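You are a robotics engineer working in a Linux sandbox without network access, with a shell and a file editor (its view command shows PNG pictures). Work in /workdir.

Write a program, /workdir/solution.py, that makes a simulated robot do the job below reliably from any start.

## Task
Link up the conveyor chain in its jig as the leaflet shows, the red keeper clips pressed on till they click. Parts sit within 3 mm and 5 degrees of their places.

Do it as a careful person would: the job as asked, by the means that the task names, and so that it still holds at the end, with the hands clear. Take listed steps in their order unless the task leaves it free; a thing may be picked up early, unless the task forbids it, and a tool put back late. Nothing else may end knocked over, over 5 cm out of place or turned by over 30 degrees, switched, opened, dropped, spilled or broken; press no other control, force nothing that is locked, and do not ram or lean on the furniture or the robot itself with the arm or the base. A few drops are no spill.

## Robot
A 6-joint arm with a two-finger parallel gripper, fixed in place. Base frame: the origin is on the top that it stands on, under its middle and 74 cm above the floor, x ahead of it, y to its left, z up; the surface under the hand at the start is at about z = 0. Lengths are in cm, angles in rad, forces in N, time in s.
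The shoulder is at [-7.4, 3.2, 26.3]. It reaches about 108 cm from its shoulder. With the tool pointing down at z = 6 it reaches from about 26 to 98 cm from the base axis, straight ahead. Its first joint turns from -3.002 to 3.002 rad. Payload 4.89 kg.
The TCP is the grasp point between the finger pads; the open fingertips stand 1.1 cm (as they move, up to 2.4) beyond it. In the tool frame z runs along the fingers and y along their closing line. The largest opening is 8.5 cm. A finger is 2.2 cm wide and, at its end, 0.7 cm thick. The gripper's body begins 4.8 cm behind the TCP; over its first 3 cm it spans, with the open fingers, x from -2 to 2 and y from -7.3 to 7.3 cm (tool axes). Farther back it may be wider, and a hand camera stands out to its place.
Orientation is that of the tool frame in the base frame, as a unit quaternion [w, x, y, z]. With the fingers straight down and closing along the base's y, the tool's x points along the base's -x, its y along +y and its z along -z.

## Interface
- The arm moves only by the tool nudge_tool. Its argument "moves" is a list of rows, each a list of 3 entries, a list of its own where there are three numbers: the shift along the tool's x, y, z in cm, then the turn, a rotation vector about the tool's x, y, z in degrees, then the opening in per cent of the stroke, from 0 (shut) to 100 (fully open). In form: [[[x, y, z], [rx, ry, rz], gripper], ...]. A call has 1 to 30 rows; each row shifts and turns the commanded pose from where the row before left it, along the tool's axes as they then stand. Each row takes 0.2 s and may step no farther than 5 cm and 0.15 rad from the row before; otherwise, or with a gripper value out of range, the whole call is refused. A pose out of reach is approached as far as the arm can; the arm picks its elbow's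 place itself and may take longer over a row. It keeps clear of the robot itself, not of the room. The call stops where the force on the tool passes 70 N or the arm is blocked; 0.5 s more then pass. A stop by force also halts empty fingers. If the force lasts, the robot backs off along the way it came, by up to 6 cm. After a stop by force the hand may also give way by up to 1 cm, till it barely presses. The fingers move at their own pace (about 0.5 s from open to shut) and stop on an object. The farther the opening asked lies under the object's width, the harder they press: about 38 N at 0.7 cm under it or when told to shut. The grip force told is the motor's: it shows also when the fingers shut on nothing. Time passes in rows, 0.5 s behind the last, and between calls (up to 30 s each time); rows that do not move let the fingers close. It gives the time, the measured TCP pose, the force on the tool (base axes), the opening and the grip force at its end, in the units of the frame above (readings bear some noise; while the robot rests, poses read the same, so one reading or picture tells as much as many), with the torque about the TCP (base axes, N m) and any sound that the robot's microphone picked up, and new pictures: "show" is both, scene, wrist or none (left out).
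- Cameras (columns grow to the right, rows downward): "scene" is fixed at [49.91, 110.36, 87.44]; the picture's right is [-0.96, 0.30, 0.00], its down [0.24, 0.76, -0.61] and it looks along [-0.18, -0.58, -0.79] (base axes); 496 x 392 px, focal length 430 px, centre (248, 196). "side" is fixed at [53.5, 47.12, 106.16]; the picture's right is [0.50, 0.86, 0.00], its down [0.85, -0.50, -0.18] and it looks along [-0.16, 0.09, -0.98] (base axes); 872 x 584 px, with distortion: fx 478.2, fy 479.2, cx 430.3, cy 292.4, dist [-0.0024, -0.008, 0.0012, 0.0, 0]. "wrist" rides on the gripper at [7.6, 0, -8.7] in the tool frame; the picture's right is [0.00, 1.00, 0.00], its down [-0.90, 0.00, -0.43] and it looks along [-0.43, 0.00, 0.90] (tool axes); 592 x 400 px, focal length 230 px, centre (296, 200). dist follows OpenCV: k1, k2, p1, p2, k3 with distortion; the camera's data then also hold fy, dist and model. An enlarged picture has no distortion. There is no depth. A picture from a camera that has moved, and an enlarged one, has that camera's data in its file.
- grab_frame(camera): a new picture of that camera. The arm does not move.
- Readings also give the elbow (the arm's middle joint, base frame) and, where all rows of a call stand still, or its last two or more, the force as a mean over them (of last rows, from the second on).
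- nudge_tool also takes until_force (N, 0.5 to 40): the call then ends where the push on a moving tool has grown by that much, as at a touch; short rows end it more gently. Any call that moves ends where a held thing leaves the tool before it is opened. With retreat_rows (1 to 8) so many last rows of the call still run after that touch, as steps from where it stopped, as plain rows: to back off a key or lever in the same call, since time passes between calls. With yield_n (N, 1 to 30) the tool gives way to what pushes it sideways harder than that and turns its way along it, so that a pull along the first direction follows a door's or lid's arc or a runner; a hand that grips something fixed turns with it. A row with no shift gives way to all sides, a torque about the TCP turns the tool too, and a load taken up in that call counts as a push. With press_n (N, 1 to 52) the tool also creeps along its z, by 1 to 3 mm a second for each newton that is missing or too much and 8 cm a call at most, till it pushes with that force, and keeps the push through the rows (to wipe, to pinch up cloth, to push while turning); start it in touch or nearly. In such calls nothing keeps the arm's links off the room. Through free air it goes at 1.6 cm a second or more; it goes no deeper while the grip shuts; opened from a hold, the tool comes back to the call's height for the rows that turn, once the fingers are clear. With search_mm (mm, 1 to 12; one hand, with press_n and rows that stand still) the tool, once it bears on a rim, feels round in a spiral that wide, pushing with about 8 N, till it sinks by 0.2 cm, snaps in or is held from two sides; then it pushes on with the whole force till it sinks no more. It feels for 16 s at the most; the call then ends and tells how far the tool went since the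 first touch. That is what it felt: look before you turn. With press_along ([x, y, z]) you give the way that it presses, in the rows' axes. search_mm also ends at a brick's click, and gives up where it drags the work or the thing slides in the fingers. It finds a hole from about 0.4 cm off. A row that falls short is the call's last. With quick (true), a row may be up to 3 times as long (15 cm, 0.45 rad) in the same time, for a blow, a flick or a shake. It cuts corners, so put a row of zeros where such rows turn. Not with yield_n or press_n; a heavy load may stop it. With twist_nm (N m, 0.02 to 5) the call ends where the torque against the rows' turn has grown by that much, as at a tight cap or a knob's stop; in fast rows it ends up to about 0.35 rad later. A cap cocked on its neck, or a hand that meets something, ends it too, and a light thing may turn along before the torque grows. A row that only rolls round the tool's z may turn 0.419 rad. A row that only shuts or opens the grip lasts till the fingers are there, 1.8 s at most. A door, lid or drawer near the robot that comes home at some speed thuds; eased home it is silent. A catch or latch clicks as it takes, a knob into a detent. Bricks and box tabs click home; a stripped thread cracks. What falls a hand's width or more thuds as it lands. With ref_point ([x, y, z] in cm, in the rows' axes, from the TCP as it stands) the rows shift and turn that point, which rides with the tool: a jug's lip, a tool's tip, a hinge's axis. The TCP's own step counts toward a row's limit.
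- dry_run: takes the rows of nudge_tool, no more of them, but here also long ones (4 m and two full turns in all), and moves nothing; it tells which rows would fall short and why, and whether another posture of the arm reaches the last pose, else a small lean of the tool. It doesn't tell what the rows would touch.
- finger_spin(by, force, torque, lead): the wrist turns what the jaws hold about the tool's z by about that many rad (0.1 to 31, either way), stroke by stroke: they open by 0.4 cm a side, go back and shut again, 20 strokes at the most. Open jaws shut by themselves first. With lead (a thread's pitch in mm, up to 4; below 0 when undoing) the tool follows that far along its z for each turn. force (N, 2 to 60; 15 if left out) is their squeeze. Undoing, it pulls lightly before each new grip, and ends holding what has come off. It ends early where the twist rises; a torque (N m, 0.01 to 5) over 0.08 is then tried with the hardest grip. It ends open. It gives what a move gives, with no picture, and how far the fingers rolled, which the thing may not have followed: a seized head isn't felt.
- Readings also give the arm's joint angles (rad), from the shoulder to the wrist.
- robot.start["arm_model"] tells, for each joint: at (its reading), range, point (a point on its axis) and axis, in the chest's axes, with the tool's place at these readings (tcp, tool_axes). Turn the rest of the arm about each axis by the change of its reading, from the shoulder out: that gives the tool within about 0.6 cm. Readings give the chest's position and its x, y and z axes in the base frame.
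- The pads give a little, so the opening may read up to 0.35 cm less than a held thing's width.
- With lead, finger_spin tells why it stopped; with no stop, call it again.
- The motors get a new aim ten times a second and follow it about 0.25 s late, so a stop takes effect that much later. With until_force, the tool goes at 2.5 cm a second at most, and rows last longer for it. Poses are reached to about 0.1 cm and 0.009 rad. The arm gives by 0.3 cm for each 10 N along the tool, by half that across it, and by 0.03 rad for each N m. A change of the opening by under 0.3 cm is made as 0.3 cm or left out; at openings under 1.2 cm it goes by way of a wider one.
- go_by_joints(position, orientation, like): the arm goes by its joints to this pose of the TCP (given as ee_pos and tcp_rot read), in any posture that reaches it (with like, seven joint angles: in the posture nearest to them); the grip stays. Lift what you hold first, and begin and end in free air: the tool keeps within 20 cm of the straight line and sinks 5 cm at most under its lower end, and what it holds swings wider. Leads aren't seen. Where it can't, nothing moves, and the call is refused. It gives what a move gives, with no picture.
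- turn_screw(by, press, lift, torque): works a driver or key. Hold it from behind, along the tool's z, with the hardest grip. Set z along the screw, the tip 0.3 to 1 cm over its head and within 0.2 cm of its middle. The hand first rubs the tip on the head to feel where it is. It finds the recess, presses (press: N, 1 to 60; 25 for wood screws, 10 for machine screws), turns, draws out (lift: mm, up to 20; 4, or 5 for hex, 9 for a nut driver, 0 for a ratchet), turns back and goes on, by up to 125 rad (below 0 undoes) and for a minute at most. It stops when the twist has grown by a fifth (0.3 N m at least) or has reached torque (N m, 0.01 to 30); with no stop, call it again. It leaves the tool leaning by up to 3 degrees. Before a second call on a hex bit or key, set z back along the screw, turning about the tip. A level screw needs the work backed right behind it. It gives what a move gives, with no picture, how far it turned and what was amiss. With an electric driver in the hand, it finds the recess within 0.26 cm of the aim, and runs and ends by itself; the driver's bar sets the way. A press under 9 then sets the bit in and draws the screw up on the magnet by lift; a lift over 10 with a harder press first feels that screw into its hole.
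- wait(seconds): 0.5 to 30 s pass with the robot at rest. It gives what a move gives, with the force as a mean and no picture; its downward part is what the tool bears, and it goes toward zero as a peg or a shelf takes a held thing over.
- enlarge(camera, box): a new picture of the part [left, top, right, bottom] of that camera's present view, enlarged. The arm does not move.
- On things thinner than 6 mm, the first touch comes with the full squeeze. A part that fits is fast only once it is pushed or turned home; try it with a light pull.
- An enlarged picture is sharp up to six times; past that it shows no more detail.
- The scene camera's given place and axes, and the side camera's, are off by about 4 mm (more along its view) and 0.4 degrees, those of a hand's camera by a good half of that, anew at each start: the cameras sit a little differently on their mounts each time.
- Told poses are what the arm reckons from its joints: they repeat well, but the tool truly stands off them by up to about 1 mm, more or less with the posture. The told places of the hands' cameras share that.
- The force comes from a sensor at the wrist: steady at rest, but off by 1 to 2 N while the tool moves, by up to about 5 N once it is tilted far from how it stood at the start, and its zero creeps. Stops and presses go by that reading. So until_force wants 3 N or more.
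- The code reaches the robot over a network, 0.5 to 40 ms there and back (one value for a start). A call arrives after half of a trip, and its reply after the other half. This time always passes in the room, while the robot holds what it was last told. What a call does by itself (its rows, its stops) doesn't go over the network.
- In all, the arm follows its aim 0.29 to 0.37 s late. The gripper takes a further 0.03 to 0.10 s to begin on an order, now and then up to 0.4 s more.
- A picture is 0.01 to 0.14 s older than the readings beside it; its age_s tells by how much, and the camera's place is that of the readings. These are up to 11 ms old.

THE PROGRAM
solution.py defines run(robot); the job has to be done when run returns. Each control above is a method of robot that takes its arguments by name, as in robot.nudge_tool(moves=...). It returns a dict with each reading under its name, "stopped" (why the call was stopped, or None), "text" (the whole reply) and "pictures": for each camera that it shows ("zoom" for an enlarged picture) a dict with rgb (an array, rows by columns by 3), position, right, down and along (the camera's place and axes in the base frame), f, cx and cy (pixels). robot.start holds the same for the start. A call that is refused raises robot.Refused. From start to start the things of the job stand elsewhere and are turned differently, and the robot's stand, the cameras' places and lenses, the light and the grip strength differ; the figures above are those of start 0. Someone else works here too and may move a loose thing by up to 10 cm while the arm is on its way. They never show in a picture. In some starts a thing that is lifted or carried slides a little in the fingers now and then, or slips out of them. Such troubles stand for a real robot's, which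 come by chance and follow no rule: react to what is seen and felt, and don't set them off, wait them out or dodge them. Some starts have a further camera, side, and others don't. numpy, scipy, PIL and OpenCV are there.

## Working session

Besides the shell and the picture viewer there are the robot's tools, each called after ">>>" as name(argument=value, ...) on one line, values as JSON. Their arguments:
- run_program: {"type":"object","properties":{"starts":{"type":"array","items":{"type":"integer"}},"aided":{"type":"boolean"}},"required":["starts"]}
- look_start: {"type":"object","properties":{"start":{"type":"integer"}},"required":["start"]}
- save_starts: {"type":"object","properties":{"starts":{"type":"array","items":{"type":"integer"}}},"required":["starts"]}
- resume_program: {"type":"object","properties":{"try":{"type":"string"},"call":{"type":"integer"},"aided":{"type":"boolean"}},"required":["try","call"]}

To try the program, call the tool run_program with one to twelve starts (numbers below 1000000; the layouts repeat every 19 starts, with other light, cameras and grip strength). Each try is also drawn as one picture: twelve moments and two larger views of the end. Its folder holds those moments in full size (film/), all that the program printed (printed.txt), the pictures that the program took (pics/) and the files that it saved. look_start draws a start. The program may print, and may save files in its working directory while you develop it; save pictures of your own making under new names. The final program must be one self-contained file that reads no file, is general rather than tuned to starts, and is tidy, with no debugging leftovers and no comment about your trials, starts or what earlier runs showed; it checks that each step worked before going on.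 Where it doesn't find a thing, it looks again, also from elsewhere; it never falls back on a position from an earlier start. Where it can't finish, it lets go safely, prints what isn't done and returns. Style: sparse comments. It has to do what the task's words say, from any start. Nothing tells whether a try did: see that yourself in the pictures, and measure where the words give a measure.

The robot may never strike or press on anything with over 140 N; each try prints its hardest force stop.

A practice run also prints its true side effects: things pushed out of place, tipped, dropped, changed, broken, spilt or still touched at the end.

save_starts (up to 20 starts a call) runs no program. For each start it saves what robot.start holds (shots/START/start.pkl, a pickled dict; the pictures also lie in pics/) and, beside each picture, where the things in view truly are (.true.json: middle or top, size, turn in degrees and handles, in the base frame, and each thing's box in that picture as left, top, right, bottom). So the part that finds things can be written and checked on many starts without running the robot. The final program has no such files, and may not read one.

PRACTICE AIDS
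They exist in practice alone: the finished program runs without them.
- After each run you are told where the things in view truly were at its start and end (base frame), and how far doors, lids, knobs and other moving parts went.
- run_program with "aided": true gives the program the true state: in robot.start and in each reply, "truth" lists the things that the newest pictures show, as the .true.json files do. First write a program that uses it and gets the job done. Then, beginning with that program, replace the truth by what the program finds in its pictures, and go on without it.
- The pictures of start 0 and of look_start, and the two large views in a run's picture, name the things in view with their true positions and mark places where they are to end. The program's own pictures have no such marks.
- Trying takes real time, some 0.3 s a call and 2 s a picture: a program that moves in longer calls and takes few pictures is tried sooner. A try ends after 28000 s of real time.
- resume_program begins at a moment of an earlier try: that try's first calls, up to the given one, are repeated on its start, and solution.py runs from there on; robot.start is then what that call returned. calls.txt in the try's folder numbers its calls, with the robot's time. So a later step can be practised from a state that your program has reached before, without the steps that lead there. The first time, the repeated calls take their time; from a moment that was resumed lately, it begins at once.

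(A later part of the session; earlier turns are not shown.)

>>> run_program(starts=[600,601,602,603,604,605,606,607,608,609,610,611])

```text
start 600: the program ran to its end; ended at 576 s after 345 calls; force stops 0; side effects: none; picture: runs/047_start600/film.png
truly, at the start (base frame, cm): wide pin link middle [76.8, -12.6, 2.1], turned -75.0 degrees; wide side plate middle [65.5, -41.0, 1.4], turned -180.0 degrees; narrow pin link middle [87.7, -18.9, 2.1], turned 89.0 degrees; narrow side plate middle [55.1, -39.1, 1.4], turned -178.0 degrees; wide pin link middle [87.2, -28.1, 2.1], turned -177.0 degrees; wide side plate middle [44.4, -41.6, 1.4], turned 175.0 degrees; black roller link middle [19.1, -45.5, 1.2], turned -9.0 degrees; black roller link middle [49.7, -17.2, 1.2], turned 98.0 degrees; black roller link middle [35.7, 3.2, 1.2], turned -92.0 degrees; black roller link middle [29.9, -39.3, 1.2], turned -76.0 degrees; yellow vee carrier middle [85.6, -35.9, 1.2], turned 96.0 degrees; yellow vee carrier middle [24.0, -52.1, 1.2], turned 122.0 degrees; red keeper clip middle [78.1, -23.6, 0.5], turned 162.0 degrees; red keeper clip middle [56.7, -17.6, 0.5], turned -91.0 degrees; red keeper clip middle [67.7, -20.9, 0.5], turned -179.0 degrees
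truly, at the end (base frame, cm): wide pin link middle [44.8, -28.8, 2.9], turned -180.0 degrees; wide side plate middle [65.2, -28.8, 3.8], turned 180.0 degrees; narrow pin link middle [55.0, -27.5, 2.9], turned 0.0 degrees; narrow side plate middle [55.0, -27.5, 3.8], turned -180.0 degrees; wide pin link middle [65.2, -28.8, 2.9], turned 180.0 degrees; wide side plate middle [44.8, -28.8, 3.8], turned -180.0 degrees; black roller link middle [39.7, -27.5, 2.4], turned 0.0 degrees; black roller link middle [60.1, -27.5, 2.4], turned 180.0 degrees; black roller link middle [70.2, -27.5, 2.4], turned -180.0 degrees; black roller link middle [49.9, -27.5, 2.4], turned 0.0 degrees; yellow vee carrier middle [65.1, -31.2, 2.4], turned 180.0 degrees; yellow vee carrier middle [44.8, -31.2, 2.4], turned -180.0 degrees; red keeper clip middle [44.8, -27.5, 4.5], turned -180.0 degrees; red keeper clip middle [55.0, -27.5, 4.5], turned 180.0 degrees; red keeper clip middle [65.2, -27.5, 4.5], turned 180.0 degrees; leaflet middle [54.3, -56.9, 13.3], turned -177.0 degrees
The chain is linked up and its three clips are on.

start 601: the program ran to its end; ended at 592 s after 380 calls; force stops 0; side effects: none; picture: runs/047_start601/film.png
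truly, at the start (base frame, cm): wide pin link middle [38.9, -23.4, 2.1], turned -160.0 degrees; wide side plate middle [44.5, 1.0, 1.4], turned 0.0 degrees; narrow pin link middle [33.6, -36.2, 2.1], turned 176.0 degrees; narrow side plate middle [54.8, 0.1, 1.4], turned 2.0 degrees; wide pin link middle [27.3, -0.6, 2.1], turned 68.0 degrees; wide side plate middle [65.5, 1.0, 1.4], turned 0.0 degrees; black roller link middle [82.7, -7.9, 1.2], turned -30.0 degrees; black roller link middle [59.6, -28.7, 1.2], turned -67.0 degrees; black roller link middle [89.0, -28.6, 1.2], turned -105.0 degrees; black roller link middle [69.0, -42.1, 1.2], turned -135.0 degrees; yellow vee carrier middle [35.0, 4.5, 1.2], turned 0.0 degrees; yellow vee carrier middle [79.7, -28.1, 1.2], turned -93.0 degrees; red keeper clip middle [58.6, -19.3, 0.5], turned 65.0 degrees; red keeper clip middle [48.2, -23.2, 0.5], turned 55.0 degrees; red keeper clip middle [68.6, -29.1, 0.5], turned -28.0 degrees
truly, at the end (base frame, cm): wide pin link middle [44.9, -11.3, 2.9], turned 0.0 degrees; wide side plate middle [44.9, -11.3, 3.8], turned 0.0 degrees; narrow pin link middle [55.0, -12.5, 2.9], turned 0.0 degrees; narrow side plate middle [55.0, -12.6, 3.8], turned 0.0 degrees; wide pin link middle [65.2, -11.3, 2.9], turned 0.0 degrees; wide side plate middle [65.2, -11.3, 3.8], turned 0.0 degrees; black roller link middle [60.1, -12.5, 2.4], turned 0.0 degrees; black roller link middle [49.9, -12.6, 2.4], turned 0.0 degrees; black roller link middle [70.3, -12.5, 2.4], turned -180.0 degrees; black roller link middle [39.7, -12.5, 2.4], turned 179.0 degrees; yellow vee carrier middle [65.2, -8.8, 2.4], turned 0.0 degrees; yellow vee carrier middle [44.9, -8.8, 2.4], turned 0.0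 degrees; red keeper clip middle [55.0, -12.5, 4.5], turned 0.0 degrees; red keeper clip middle [44.9, -12.6, 4.5], turned 0.0 degrees; red keeper clip middle [65.2, -12.5, 4.5], turned 0.0 degrees; leaflet middle [51.2, 18.6, 13.3], turned -1.0 degrees
The chain is linked up and its three clips are on.

start 602: the program ran to its end; ended at 677 s after 419 calls; force stops 0; side effects: none; picture: runs/047_start602/film.png
truly, at the start (base frame, cm): wide pin link middle [45.7, -44.6, 2.1], turned 22.0 degrees; wide side plate middle [44.2, -3.7, 1.4], turned -2.0 degrees; narrow pin link middle [35.2, 10.4, 2.1], turned -30.0 degrees; narrow side plate middle [55.1, -4.3, 1.4], turned 4.0 degrees; wide pin link middle [34.2, -5.0, 2.1], turned -130.0 degrees; wide side plate middle [65.5, -4.0, 1.4], turned 0.0 degrees; black roller link middle [80.9, -34.0, 1.2], turned -123.0 degrees; black roller link middle [72.6, 1.6, 1.2], turned 2.0 degrees; black roller link middle [84.5, -17.6, 1.2], turned 131.0 degrees; black roller link middle [78.2, -8.3, 1.2], turned 0.0 degrees; yellow vee carrier middle [23.2, -4.7, 1.2], turned 102.0 degrees; yellow vee carrier middle [89.0, -4.0, 1.2], turned 94.0 degrees; red keeper clip middle [66.3, -24.3, 0.5], turned 8.0 degrees; red keeper clip middle [43.7, -28.4, 0.5], turned -164.0 degrees; red keeper clip middle [59.6, -39.0, 0.5], turned 110.0 degrees; leaflet middle [64.8, 15.6, 13.3], turned 1.0 degrees
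truly, at the end (base frame, cm): wide pin link middle [44.9, -16.3, 2.9], turned 0.0 degrees; wide side plate middle [44.9, -16.3, 3.8], turned 0.0 degrees; narrow pin link middle [55.0, -17.5, 2.9], turned 0.0 degrees; narrow side plate middle [55.0, -17.5, 3.8], turned 0.0 degrees; wide pin link middle [65.1, -16.3, 2.9], turned 0.0 degrees; wide side plate middle [65.1, -16.3, 3.8], turned 0.0 degrees; black roller link middle [49.9, -17.5, 2.4], turned -180.0 degrees; black roller link middle [39.8, -17.5, 2.4], turned 0.0 degrees; black roller link middle [70.2, -17.5, 2.4], turned -180.0 degrees; black roller link middle [60.1, -17.5, 2.4], turned 0.0 degrees; yellow vee carrier middle [65.1, -13.8, 2.4], turned 0.0 degrees; yellow vee carrier middle [44.8, -13.8, 2.4], turned 1.0 degrees; red keeper clip middle [55.0, -17.5, 4.5], turned 0.0 degrees; red keeper clip middle [44.9, -17.5, 4.5], turned -180.0 degrees; red keeper clip middle [65.2, -17.5, 4.5], turned -180.0 degrees; leaflet middle [64.8, 15.6, 13.3], turned 1.0 degrees
The chain is linked up and its three clips are on.

start 603: the program ran to its end; ended at 828 s after 452 calls; force stops 0; side effects: none; picture: runs/047_start603/film.png
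truly, at the start (base frame, cm): wide pin link middle [35.6, -1.0, 2.1], turned -23.0 degrees; wide side plate middle [60.8, -1.8, 1.4], turned -53.0 degrees; narrow pin link middle [43.9, -32.5, 2.1], turned -112.0 degrees; narrow side plate middle [67.0, -10.7, 1.4], turned -45.0 degrees; wide pin link middle [42.4, 8.2, 2.1], turned -18.0 degrees; wide side plate middle [75.3, -17.3, 1.4], turned -45.0 degrees; black roller link middle [48.5, -49.7, 1.2], turned 95.0 degrees; black roller link middle [85.3, -35.7, 1.2], turned 124.0 degrees; black roller link middle [66.0, -46.7, 1.2], turned -99.0 degrees; black roller link middle [96.7, -35.7, 1.2], turned 117.0 degrees; yellow vee carrier middle [53.1, 9.3, 1.2], turned -46.0 degrees; yellow vee carrier middle [93.7, -25.3, 1.2], turned -175.0 degrees; red keeper clip middle [35.6, -24.9, 0.5], turned 134.0 degrees; red keeper clip middle [55.6, -43.1, 0.5], turned 166.0 degrees; red keeper clip middle [61.5, -35.4, 0.5], turned 78.0 degrees; leaflet middle [80.0, 5.2, 13.3], turned -45.0 degrees
truly, at the end (base frame, cm): wide pin link middle [66.3, -25.8, 2.9], turned -45.0 degrees; wide side plate middle [52.0, -11.4, 3.8], turned -44.0 degrees; narrow pin link middle [58.3, -19.5, 2.9], turned -45.0 degrees; narrow side plate middle [58.3, -19.5, 3.8], turned -45.0 degrees; wide pin link middle [52.0, -11.4, 2.9], turned -45.0 degrees; wide side plate middle [66.3, -25.8, 3.8], turned -45.0 degrees; black roller link middle [47.5, -8.7, 2.4], turned 135.0 degrees; black roller link middle [61.9, -23.1, 2.4], turned 135.0 degrees; black roller link middle [54.7, -15.9, 2.4], turned -46.0 degrees; black roller link middle [69.1, -30.2, 2.4], turned -44.0 degrees; yellow vee carrier middle [53.7, -9.7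, 2.4], turned -45.0 degrees; yellow vee carrier middle [68.0, -24.0, 2.4], turned -45.0 degrees; red keeper clip middle [51.1, -12.3, 4.5], turned 135.0 degrees; red keeper clip middle [65.5, -26.7, 4.5], turned 135.0 degrees; red keeper clip middle [58.3, -19.5, 4.5], turned 135.0 degrees; leaflet middle [80.0, 5.2, 13.3], turned -45.0 degrees
wide pin link: it is no longer where it was
roller link: stopped in row 12: the held thing left the tool
roller link: stopped in row 5: the held thing left the tool
The chain is linked up and its three clips are on.

start 604: the program ran to its end; ended at 635 s after 393 calls; force stops 0; side effects: none; picture: runs/047_start604/film.png
truly, at the start (base frame, cm): wide pin link middle [38.5, -28.3, 2.1], turned 8.0 degrees; wide side plate middle [44.8, -3.3, 1.4], turned -2.0 degrees; narrow pin link middle [54.6, -29.0, 2.1], turned 150.0 degrees; narrow side plate middle [54.5, -4.8, 1.4], turned 0.0 degrees; wide pin link middle [23.4, -7.0, 2.1], turned 63.0 degrees; wide side plate middle [65.5, -4.0, 1.4], turned 0.0 degrees; black roller link middle [88.5, -31.4, 1.2], turned -74.0 degrees; black roller link middle [66.3, -36.3, 1.2], turned -138.0 degrees; black roller link middle [77.4, -30.7, 1.2], turned 137.0 degrees; black roller link middle [84.1, -16.6, 1.2], turned 64.0 degrees; yellow vee carrier middle [29.2, -18.1, 1.2], turned -13.0 degrees; yellow vee carrier middle [81.3, -8.3, 1.2], turned 8.0 degrees; red keeper clip middle [34.3, -38.0, 0.5], turned 107.0 degrees; red keeper clip middle [67.6, -24.4, 0.5], turned 54.0 degrees; red keeper clip middle [46.0, -28.4, 0.5], turned 90.0 degrees
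truly, at the end (base frame, cm): wide pin link middle [44.9, -16.3, 2.9], turned 0.0 degrees; wide side plate middle [44.9, -16.3, 3.8], turned 0.0 degrees; narrow pin link middle [55.0, -17.5, 2.9], turned 0.0 degrees; narrow side plate middle [55.1, -17.5, 3.8], turned 0.0 degrees; wide pin link middle [65.2, -16.3, 2.9], turned 0.0 degrees; wide side plate middle [65.2, -16.3, 3.8], turned 0.0 degrees; black roller link middle [70.2, -17.5, 2.4], turned -180.0 degrees; black roller link middle [49.9, -17.5, 2.4], turned 0.0 degrees; black roller link middle [60.1, -17.6, 2.4], turned 180.0 degrees; black roller link middle [39.8, -17.5, 2.4], turned 0.0 degrees; yellow vee carrier middle [44.8, -13.8, 2.4], turned 0.0 degrees; yellow vee carrier middle [65.2, -13.9, 2.4], turned 0.0 degrees; red keeper clip middle [65.2, -17.6, 4.5], turned -180.0 degrees; red keeper clip middle [55.0, -17.5, 4.5], turned 0.0 degrees; red keeper clip middle [44.9, -17.5, 4.5], turned -180.0 degrees; leaflet middle [58.3, 13.8, 13.3], turned 3.0 degrees
vee carrier: stopped in row 6: the held thing left the tool
The chain is linked up and its three clips are on.

start 605: the program ran to its end; ended at 625 s after 371 calls; force stops 0; side effects: none; picture: runs/047_start605/film.png
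truly, at the start (base frame, cm): wide pin link middle [82.5, -25.8, 2.1], turned -127.0 degrees; wide side plate middle [65.1, -40.7, 1.4], turned -176.0 degrees; narrow pin link middle [69.7, -16.8, 2.1], turned 142.0 degrees; narrow side plate middle [55.0, -39.8, 1.4], turned 180.0 degrees; wide pin link middle [82.2, -37.4, 2.1], turned -172.0 degrees; wide side plate middle [44.3, -41.7, 1.4], turned 175.0 degrees; black roller link middle [18.0, -41.3, 1.2], turned 93.0 degrees; black roller link middle [44.4, -17.9, 1.2], turned -144.0 degrees; black roller link middle [29.0, -21.9, 1.2], turned 105.0 degrees; black roller link middle [32.3, -40.4, 1.2], turned -158.0 degrees; yellow vee carrier middle [76.0, -52.2, 1.2], turned -76.0 degrees; yellow vee carrier middle [24.4, -32.2, 1.2], turned 40.0 degrees; red keeper clip middle [59.9, -13.7, 0.5], turned -3.0 degrees; red keeper clip middle [28.4, -10.1, 0.5], turned -27.0 degrees; red keeper clip middle [74.4, -8.5, 0.5], turned 36.0 degrees
truly, at the end (base frame, cm): wide pin link middle [44.9, -28.7, 2.9], turned -180.0 degrees; wide side plate middle [65.3, -28.7, 3.8], turned -180.0 degrees; narrow pin link middle [55.0, -27.5, 2.9], turned 0.0 degrees; narrow side plate middle [55.0, -27.6, 3.8], turned -180.0 degrees; wide pin link middle [65.2, -28.7, 2.9], turned -180.0 degrees; wide side plate middle [44.9, -28.7, 3.8], turned -180.0 degrees; black roller link middle [39.8, -27.5, 2.4], turned -180.0 degrees; black roller link middle [60.1, -27.5, 2.4], turned 1.0 degrees; black roller link middle [49.9, -27.5, 2.4], turned 179.0 degrees; black roller link middle [70.3, -27.5, 2.4], turned 180.0 degrees; yellow vee carrier middle [65.2, -31.1, 2.4], turned -180.0 degrees; yellow vee carrier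 middle [44.9, -31.2, 2.4], turned -180.0 degrees; red keeper clip middle [55.0, -27.5, 4.5], turned 0.0 degrees; red keeper clip middle [44.9, -27.5, 4.5], turned 0.0 degrees; red keeper clip middle [65.2, -27.5, 4.5], turned 0.0 degrees; leaflet middle [48.3, -60.8, 13.3], turned 179.0 degrees
The chain is linked up and its three clips are on.

start 606: the program ran to its end; ended at 784 s after 453 calls; force stops 0; side effects: none; picture: runs/047_start606/film.png
truly, at the start (base frame, cm): wide pin link middle [20.3, 34.3, 2.1], turned -146.0 degrees; wide side plate middle [-1.0, 44.0, 1.4], turned 91.0 degrees; narrow pin link middle [24.0, 20.6, 2.1], turned -71.0 degrees; narrow side plate middle [0.4, 54.6, 1.4], turned 91.0 degrees; wide pin link middle [8.3, 26.7, 2.1], turned -109.0 degrees; wide side plate middle [-1.2, 65.2, 1.4], turned 91.0 degrees; black roller link middle [33.6, 74.5, 1.2], turned -132.0 degrees; black roller link middle [23.8, 75.6, 1.2], turned 161.0 degrees; black roller link middle [22.7, 91.4, 1.2], turned 144.0 degrees; black roller link middle [3.1, 88.3, 1.2], turned -140.0 degrees; yellow vee carrier middle [-3.3, 26.6, 1.2], turned 131.0 degrees; yellow vee carrier middle [-7.2, 83.9, 1.2], turned 45.0 degrees; red keeper clip middle [38.0, 49.4, 0.5], turned 96.0 degrees; red keeper clip middle [24.8, 53.8, 0.5], turned -102.0 degrees; red keeper clip middle [-1.4, 74.3, 0.5], turned 15.0 degrees
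truly, at the end (base frame, cm): wide pin link middle [11.3, 44.8, 2.9], turned 90.0 degrees; wide side plate middle [11.3, 44.8, 3.8], turned 90.0 degrees; narrow pin link middle [12.5, 55.0, 2.9], turned -91.0 degrees; narrow side plate middle [12.5, 55.0, 3.8], turned 90.0 degrees; wide pin link middle [11.3, 65.2, 2.9], turned 90.0 degrees; wide side plate middle [11.3, 65.1, 3.8], turned 90.0 degrees; black roller link middle [12.5, 60.1, 2.4], turned -90.0 degrees; black roller link middle [12.5, 49.9, 2.4], turned -89.0 degrees; black roller link middle [12.5, 70.2, 2.4], turned 90.0 degrees; black roller link middle [12.5, 39.8, 2.4], turned -90.0 degrees; yellow vee carrier middle [8.8, 65.2, 2.4], turned 90.0 degrees; yellow vee carrier middle [8.8, 44.8, 2.4], turned 90.0 degrees; red keeper clip middle [12.6, 44.8, 4.5], turned 90.0 degrees; red keeper clip middle [12.5, 55.0, 4.5], turned -90.0 degrees; red keeper clip middle [12.5, 65.2, 4.5], turned -90.0 degrees; leaflet middle [-20.3, 49.8, 13.3], turned 91.0 degrees
wide pin link: stopped in row 6: the held thing left the tool
The chain is linked up and its three clips are on.

start 607: the program ran to its end; ended at 657 s after 403 calls; force stops 0; side effects: none; picture: runs/047_start607/film.png
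truly, at the start (base frame, cm): wide pin link middle [22.1, -26.4, 2.1], turned -9.0 degrees; wide side plate middle [41.6, -44.4, 1.4], turned -96.0 degrees; narrow pin link middle [8.3, -41.8, 2.1], turned -130.0 degrees; narrow side plate middle [41.4, -55.2, 1.4], turned -86.0 degrees; wide pin link middle [8.2, -28.7, 2.1], turned -84.0 degrees; wide side plate middle [40.8, -65.0, 1.4], turned -87.0 degrees; black roller link middle [19.2, -84.2, 1.2], turned -72.0 degrees; black roller link middle [23.1, -94.2, 1.2], turned -79.0 degrees; black roller link middle [16.7, -70.1, 1.2], turned -50.0 degrees; black roller link middle [35.0, -95.5, 1.2], turned 53.0 degrees; yellow vee carrier middle [38.7, -20.9, 1.2], turned -81.0 degrees; yellow vee carrier middle [47.9, -81.2, 1.2], turned -171.0 degrees; red keeper clip middle [15.9, -60.7, 0.5], turned -126.0 degrees; red keeper clip middle [20.0, -47.1, 0.5], turned -81.0 degrees; red keeper clip middle [34.1, -84.1, 0.5], turned -38.0 degrees
truly, at the end (base frame, cm): wide pin link middle [28.7, -44.8, 2.9], turned -90.0 degrees; wide side plate middle [28.7, -44.8, 3.8], turned -90.0 degrees; narrow pin link middle [27.5, -55.0, 2.9], turned -90.0 degrees; narrow side plate middle [27.5, -55.0, 3.8], turned 90.0 degrees; wide pin link middle [28.7, -65.1, 2.9], turned -90.0 degrees; wide side plate middle [28.7, -65.1, 3.8], turned -90.0 degrees; black roller link middle [27.5, -60.1, 2.4], turned -90.0 degrees; black roller link middle [27.5, -39.7, 2.4], turned -90.0 degrees; black roller link middle [27.5, -49.9, 2.4], turned -90.0 degrees; black roller link middle [27.5, -70.2, 2.4], turned 90.0 degrees; yellow vee carrier middle [31.2, -44.8, 2.4], turned -90.0 degrees; yellow vee carrier middle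 [31.2, -65.1, 2.4], turned -90.0 degrees; red keeper clip middle [27.5, -44.9, 4.5], turned -90.0 degrees; red keeper clip middle [27.5, -55.0, 4.5], turned -90.0 degrees; red keeper clip middle [27.5, -65.1, 4.5], turned -90.0 degrees; leaflet middle [61.0, -53.4, 13.3], turned -91.0 degrees
The chain is linked up and its three clips are on.

start 608: the program ran to its end; ended at 620 s after 372 calls; force stops 0; side effects: none; picture: runs/047_start608/film.png
truly, at the start (base frame, cm): wide pin link middle [40.3, 24.8, 2.1], turned 160.0 degrees; wide side plate middle [9.3, 44.2, 1.4], turned 96.0 degrees; narrow pin link middle [30.6, 37.2, 2.1], turned 59.0 degrees; narrow side plate middle [10.2, 55.0, 1.4], turned 90.0 degrees; wide pin link middle [5.9, 24.4, 2.1], turned -95.0 degrees; wide side plate middle [9.0, 65.5, 1.4], turned 90.0 degrees; black roller link middle [32.7, 85.9, 1.2], turned -165.0 degrees; black roller link middle [39.4, 62.5, 1.2], turned 39.0 degrees; black roller link middle [41.1, 71.9, 1.2], turned 173.0 degrees; black roller link middle [6.5, 75.8, 1.2], turned -158.0 degrees; yellow vee carrier middle [16.3, 29.4, 1.2], turned -134.0 degrees; yellow vee carrier middle [31.8, 75.7, 1.2], turned -75.0 degrees; red keeper clip middle [32.4, 52.6, 0.5], turned 24.0 degrees; red keeper clip middle [38.3, 35.3, 0.5], turned 83.0 degrees; red keeper clip middle [20.5, 82.3, 0.5], turned 45.0 degrees
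truly, at the end (base frame, cm): wide pin link middle [21.3, 44.9, 2.9], turned 90.0 degrees; wide side plate middle [21.4, 44.9, 3.8], turned 90.0 degrees; narrow pin link middle [22.5, 55.0, 2.9], turned -90.0 degrees; narrow side plate middle [22.6, 55.0, 3.8], turned 91.0 degrees; wide pin link middle [21.3, 65.2, 2.9], turned 90.0 degrees; wide side plate middle [21.3, 65.2, 3.8], turned 90.0 degrees; black roller link middle [22.6, 70.2, 2.4], turned -90.0 degrees; black roller link middle [22.5, 49.9, 2.4], turned 90.0 degrees; black roller link middle [22.6, 60.1, 2.4], turned 90.0 degrees; black roller link middle [22.5, 39.8, 2.4], turned -90.0 degrees; yellow vee carrier middle [18.9, 44.9, 2.4], turned 90.0 degrees; yellow vee carrier middle [18.9, 65.2, 2.4], turned 90.0 degrees; red keeper clip middle [22.5, 55.0, 4.5], turned 90.0 degrees; red keeper clip middle [22.6, 44.9, 4.5], turned 90.0 degrees; red keeper clip middle [22.6, 65.2, 4.5], turned 90.0 degrees; leaflet middle [-11.0, 54.6, 13.3], turned 89.0 degrees
The chain is linked up and its three clips are on.

start 609: the program ran to its end; ended at 839 s after 481 calls; force stops 0; side effects: none; picture: runs/047_start609/film.png
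truly, at the start (base frame, cm): wide pin link middle [46.6, 11.0, 2.1], turned 100.0 degrees; wide side plate middle [60.5, -2.5, 1.4], turned -45.0 degrees; narrow pin link middle [31.9, -10.3, 2.1], turned -147.0 degrees; narrow side plate middle [67.0, -10.7, 1.4], turned -45.0 degrees; wide pin link middle [30.2, -22.9, 2.1], turned -157.0 degrees; wide side plate middle [75.3, -17.3, 1.4], turned -45.0 degrees; black roller link middle [54.9, -50.1, 1.2], turned 33.0 degrees; black roller link middle [72.3, -41.6, 1.2], turned 170.0 degrees; black roller link middle [52.4, -29.8, 1.2], turned -69.0 degrees; black roller link middle [91.1, -44.9, 1.2], turned 55.0 degrees; yellow vee carrier middle [54.4, 16.6, 1.2], turned -166.0 degrees; yellow vee carrier middle [84.8, -27.2, 1.2], turned 68.0 degrees; red keeper clip middle [54.4, -38.6, 0.5], turned 34.0 degrees; red keeper clip middle [67.0, -50.0, 0.5], turned 174.0 degrees; red keeper clip middle [72.7, -6.9, 0.5], turned -65.0 degrees; leaflet middle [81.2, 3.4, 13.3], turned -45.0 degrees
truly, at the end (base frame, cm): wide pin link middle [52.0, -11.5, 2.9], turned -45.0 degrees; wide side plate middle [52.0, -11.4, 3.8], turned -45.0 degrees; narrow pin link middle [58.4, -19.5, 2.9], turned -45.0 degrees; narrow side plate middle [58.3, -19.5, 3.8], turned 135.0 degrees; wide pin link middle [66.4, -25.8, 2.9], turned -45.0 degrees; wide side plate middle [66.4, -25.8, 3.8], turned -45.0 degrees; black roller link middle [47.5, -8.7, 2.4], turned -45.0 degrees; black roller link middle [61.9, -23.1, 2.4], turned 135.0 degrees; black roller link middle [54.7, -15.9, 2.4], turned 135.0 degrees; black roller link middle [69.1, -30.2, 2.4], turned -45.0 degrees; yellow vee carrier middle [53.8, -9.7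, 2.4], turned -46.0 degrees; yellow vee carrier middle [68.1, -24.0, 2.4], turned -45.0 degrees; red keeper clip middle [58.4, -19.5, 4.5], turned 135.0 degrees; red keeper clip middle [51.2, -12.3, 4.5], turned 135.0 degrees; red keeper clip middle [65.5, -26.7, 4.5], turned -45.0 degrees; leaflet middle [81.2, 3.4, 13.3], turned -45.0 degrees
roller link: stopped in row 5: the held thing left the tool
narrow side plate: stopped in row 5: the held thing left the tool
narrow side plate: none found that can be picked up
The chain is linked up and its three clips are on.

start 610: the program ran to its end; ended at 714 s after 429 calls; force stops 0; side effects: none; picture: runs/047_start610/film.png
truly, at the start (base frame, cm): wide pin link middle [46.1, -31.8, 2.1], turned 110.0 degrees; wide side plate middle [44.5, 1.0, 1.4], turned 0.0 degrees; narrow pin link middle [20.6, -3.7, 2.1], turned 60.0 degrees; narrow side plate middle [56.5, -0.5, 1.4], turned -1.0 degrees; wide pin link middle [29.0, -5.8, 2.1], turned -106.0 degrees; wide side plate middle [65.5, 1.0, 1.4], turned 0.0 degrees; black roller link middle [69.1, -29.7, 1.2], turned -18.0 degrees; black roller link middle [60.2, -23.5, 1.2], turned -70.0 degrees; black roller link middle [91.0, -12.9, 1.2], turned 124.0 degrees; black roller link middle [93.2, 4.1, 1.2], turned -17.0 degrees; yellow vee carrier middle [43.7, -20.7, 1.2], turned 66.0 degrees; yellow vee carrier middle [85.2, -3.5, 1.2], turned -102.0 degrees; red keeper clip middle [34.7, -18.2, 0.5], turned -24.0 degrees; red keeper clip middle [71.2, -22.1, 0.5], turned -9.0 degrees; red keeper clip middle [70.6, -38.8, 0.5], turned -148.0 degrees; leaflet middle [63.4, 17.2, 13.3], turned -1.0 degrees
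truly, at the end (base frame, cm): wide pin link middle [44.8, -11.3, 2.9], turned 0.0 degrees; wide side plate middle [44.8, -11.3, 3.8], turned 0.0 degrees; narrow pin link middle [55.0, -12.5, 2.9], turned 0.0 degrees; narrow side plate middle [55.0, -12.6, 3.8], turned 0.0 degrees; wide pin link middle [65.2, -11.3, 2.9], turned 0.0 degrees; wide side plate middle [65.2, -11.3, 3.8], turned 0.0 degrees; black roller link middle [60.1, -12.5, 2.4], turned 0.0 degrees; black roller link middle [49.9, -12.5, 2.4], turned 180.0 degrees; black roller link middle [39.8, -12.5, 2.4], turned -1.0 degrees; black roller link middle [70.3, -12.5, 2.4], turned 0.0 degrees; yellow vee carrier middle [44.8, -8.8, 2.4], turned 0.0 degrees; yellow vee carrier middle [65.2, -8.8, 2.4], turned 0.0 degrees; red keeper clip middle [65.2, -12.5, 4.5], turned 0.0 degrees; red keeper clip middle [55.0, -12.5, 4.5], turned 0.0 degrees; red keeper clip middle [44.8, -12.5, 4.5], turned -180.0 degrees; leaflet middle [63.4, 17.2, 13.3], turned -1.0 degrees
narrow pin link: it is no longer where it was
roller link: stopped in row 5: the held thing left the tool
The chain is linked up and its three clips are on.

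start 611: the program ran to its end; ended at 695 s after 401 calls; force stops 0; side effects: none; picture: runs/047_start611/film.png
truly, at the start (base frame, cm): wide pin link middle [34.6, 4.0, 2.1], turned 145.0 degrees; wide side plate middle [34.1, 28.8, 1.4], turned 45.0 degrees; narrow pin link middle [21.0, 24.6, 2.1], turned 57.0 degrees; narrow side plate middle [41.7, 35.7, 1.4], turned 49.0 degrees; wide pin link middle [27.3, 17.5, 2.1], turned 159.0 degrees; wide side plate middle [49.0, 43.7, 1.4], turned 45.0 degrees; black roller link middle [81.5, 46.8, 1.2], turned 20.0 degrees; black roller link middle [73.2, 28.2, 1.2], turned 18.0 degrees; black roller link middle [65.0, 58.6, 1.2], turned -168.0 degrees; black roller link middle [73.9, 40.3, 1.2], turned 159.0 degrees; yellow vee carrier middle [47.7, 2.2, 1.2], turned -62.0 degrees; yellow vee carrier middle [58.9, 49.7, 1.2], turned 36.0 degrees; red keeper clip middle [55.8, 14.1, 0.5], turned 124.0 degrees; red keeper clip middle [71.5, 50.3, 0.5], turned -143.0 degrees; red keeper clip middle [87.1, 38.6, 0.5], turned -143.0 degrees
truly, at the end (base frame, cm): wide pin link middle [43.1, 20.4, 2.9], turned 45.0 degrees; wide side plate middle [43.1, 20.4, 3.8], turned 45.0 degrees; narrow pin link middle [51.1, 26.7, 2.9], turned 45.0 degrees; narrow side plate middle [51.1, 26.7, 3.8], turned 45.0 degrees; wide pin link middle [57.5, 34.7, 2.9], turned 45.0 degrees; wide side plate middle [57.5, 34.7, 3.8], turned 45.0 degrees; black roller link middle [61.9, 37.4, 2.4], turned 45.0 degrees; black roller link middle [54.7, 30.2, 2.4], turned 45.0 degrees; black roller link middle [40.4, 15.9, 2.4], turned -135.0 degrees; black roller link middle [47.5, 23.1, 2.4], turned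 45.0 degrees; yellow vee carrier middle [41.3, 22.1, 2.4], turned 45.0 degrees; yellow vee carrier middle [55.8, 36.5, 2.4], turned 45.0 degrees; red keeper clip middle [51.1, 26.7, 4.5], turned -135.0 degrees; red keeper clip middle [43.9, 19.5, 4.5], turned -135.0 degrees; red keeper clip middle [58.3, 33.8, 4.5], turned -135.0 degrees; leaflet middle [28.9, 51.3, 13.3], turned 45.0 degrees
roller link: the grip missed
The chain is linked up and its three clips are on.
```

View /workdir/runs/047_start609/film.png

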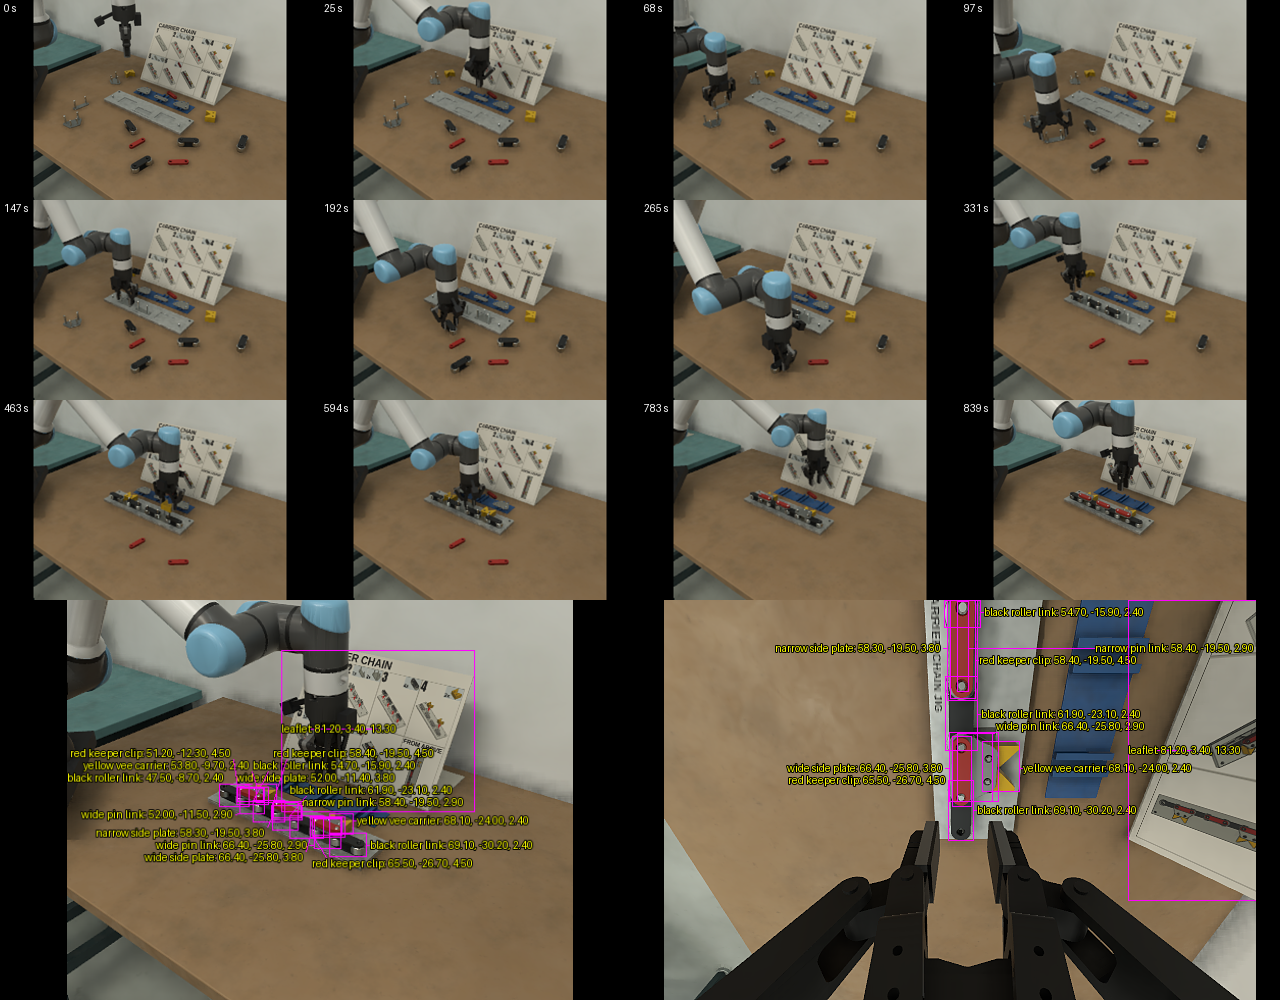

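```bash
cd /workdir && ls runs/047_start609 runs/047_start609/film | head -40; python - <<'EOF'
from PIL import Image, ImageDraw
import glob
ims=[]
for s in range(600,612):
    f=sorted(glob.glob(f'/workdir/runs/047_start{s}/pics/*.png'))
    im=Image.open(f[-1]).convert('RGB').resize((444,300))
    ImageDraw.Draw(im).text((4,4),str(s),fill=(255,255,0))
    ims.append(im)
M=Image.new('RGB',(444*3,300*4))
for i,im in enumerate(ims): M.paste(im,(444*(i%3),300*(i//3)))
M.save('/workdir/tmp/end47.png')
EOF
```

```text
runs/047_start609:
calls.txt
film
film.png
pics
printed.txt
solution.py

runs/047_start609/film:
00_0s.png
01_25s.png
02_68s.png
03_97s.png
04_147s.png
05_192s.png
06_265s.png
07_331s.png
08_463s.png
09_594s.png
10_783s.png
11_839s.png
```

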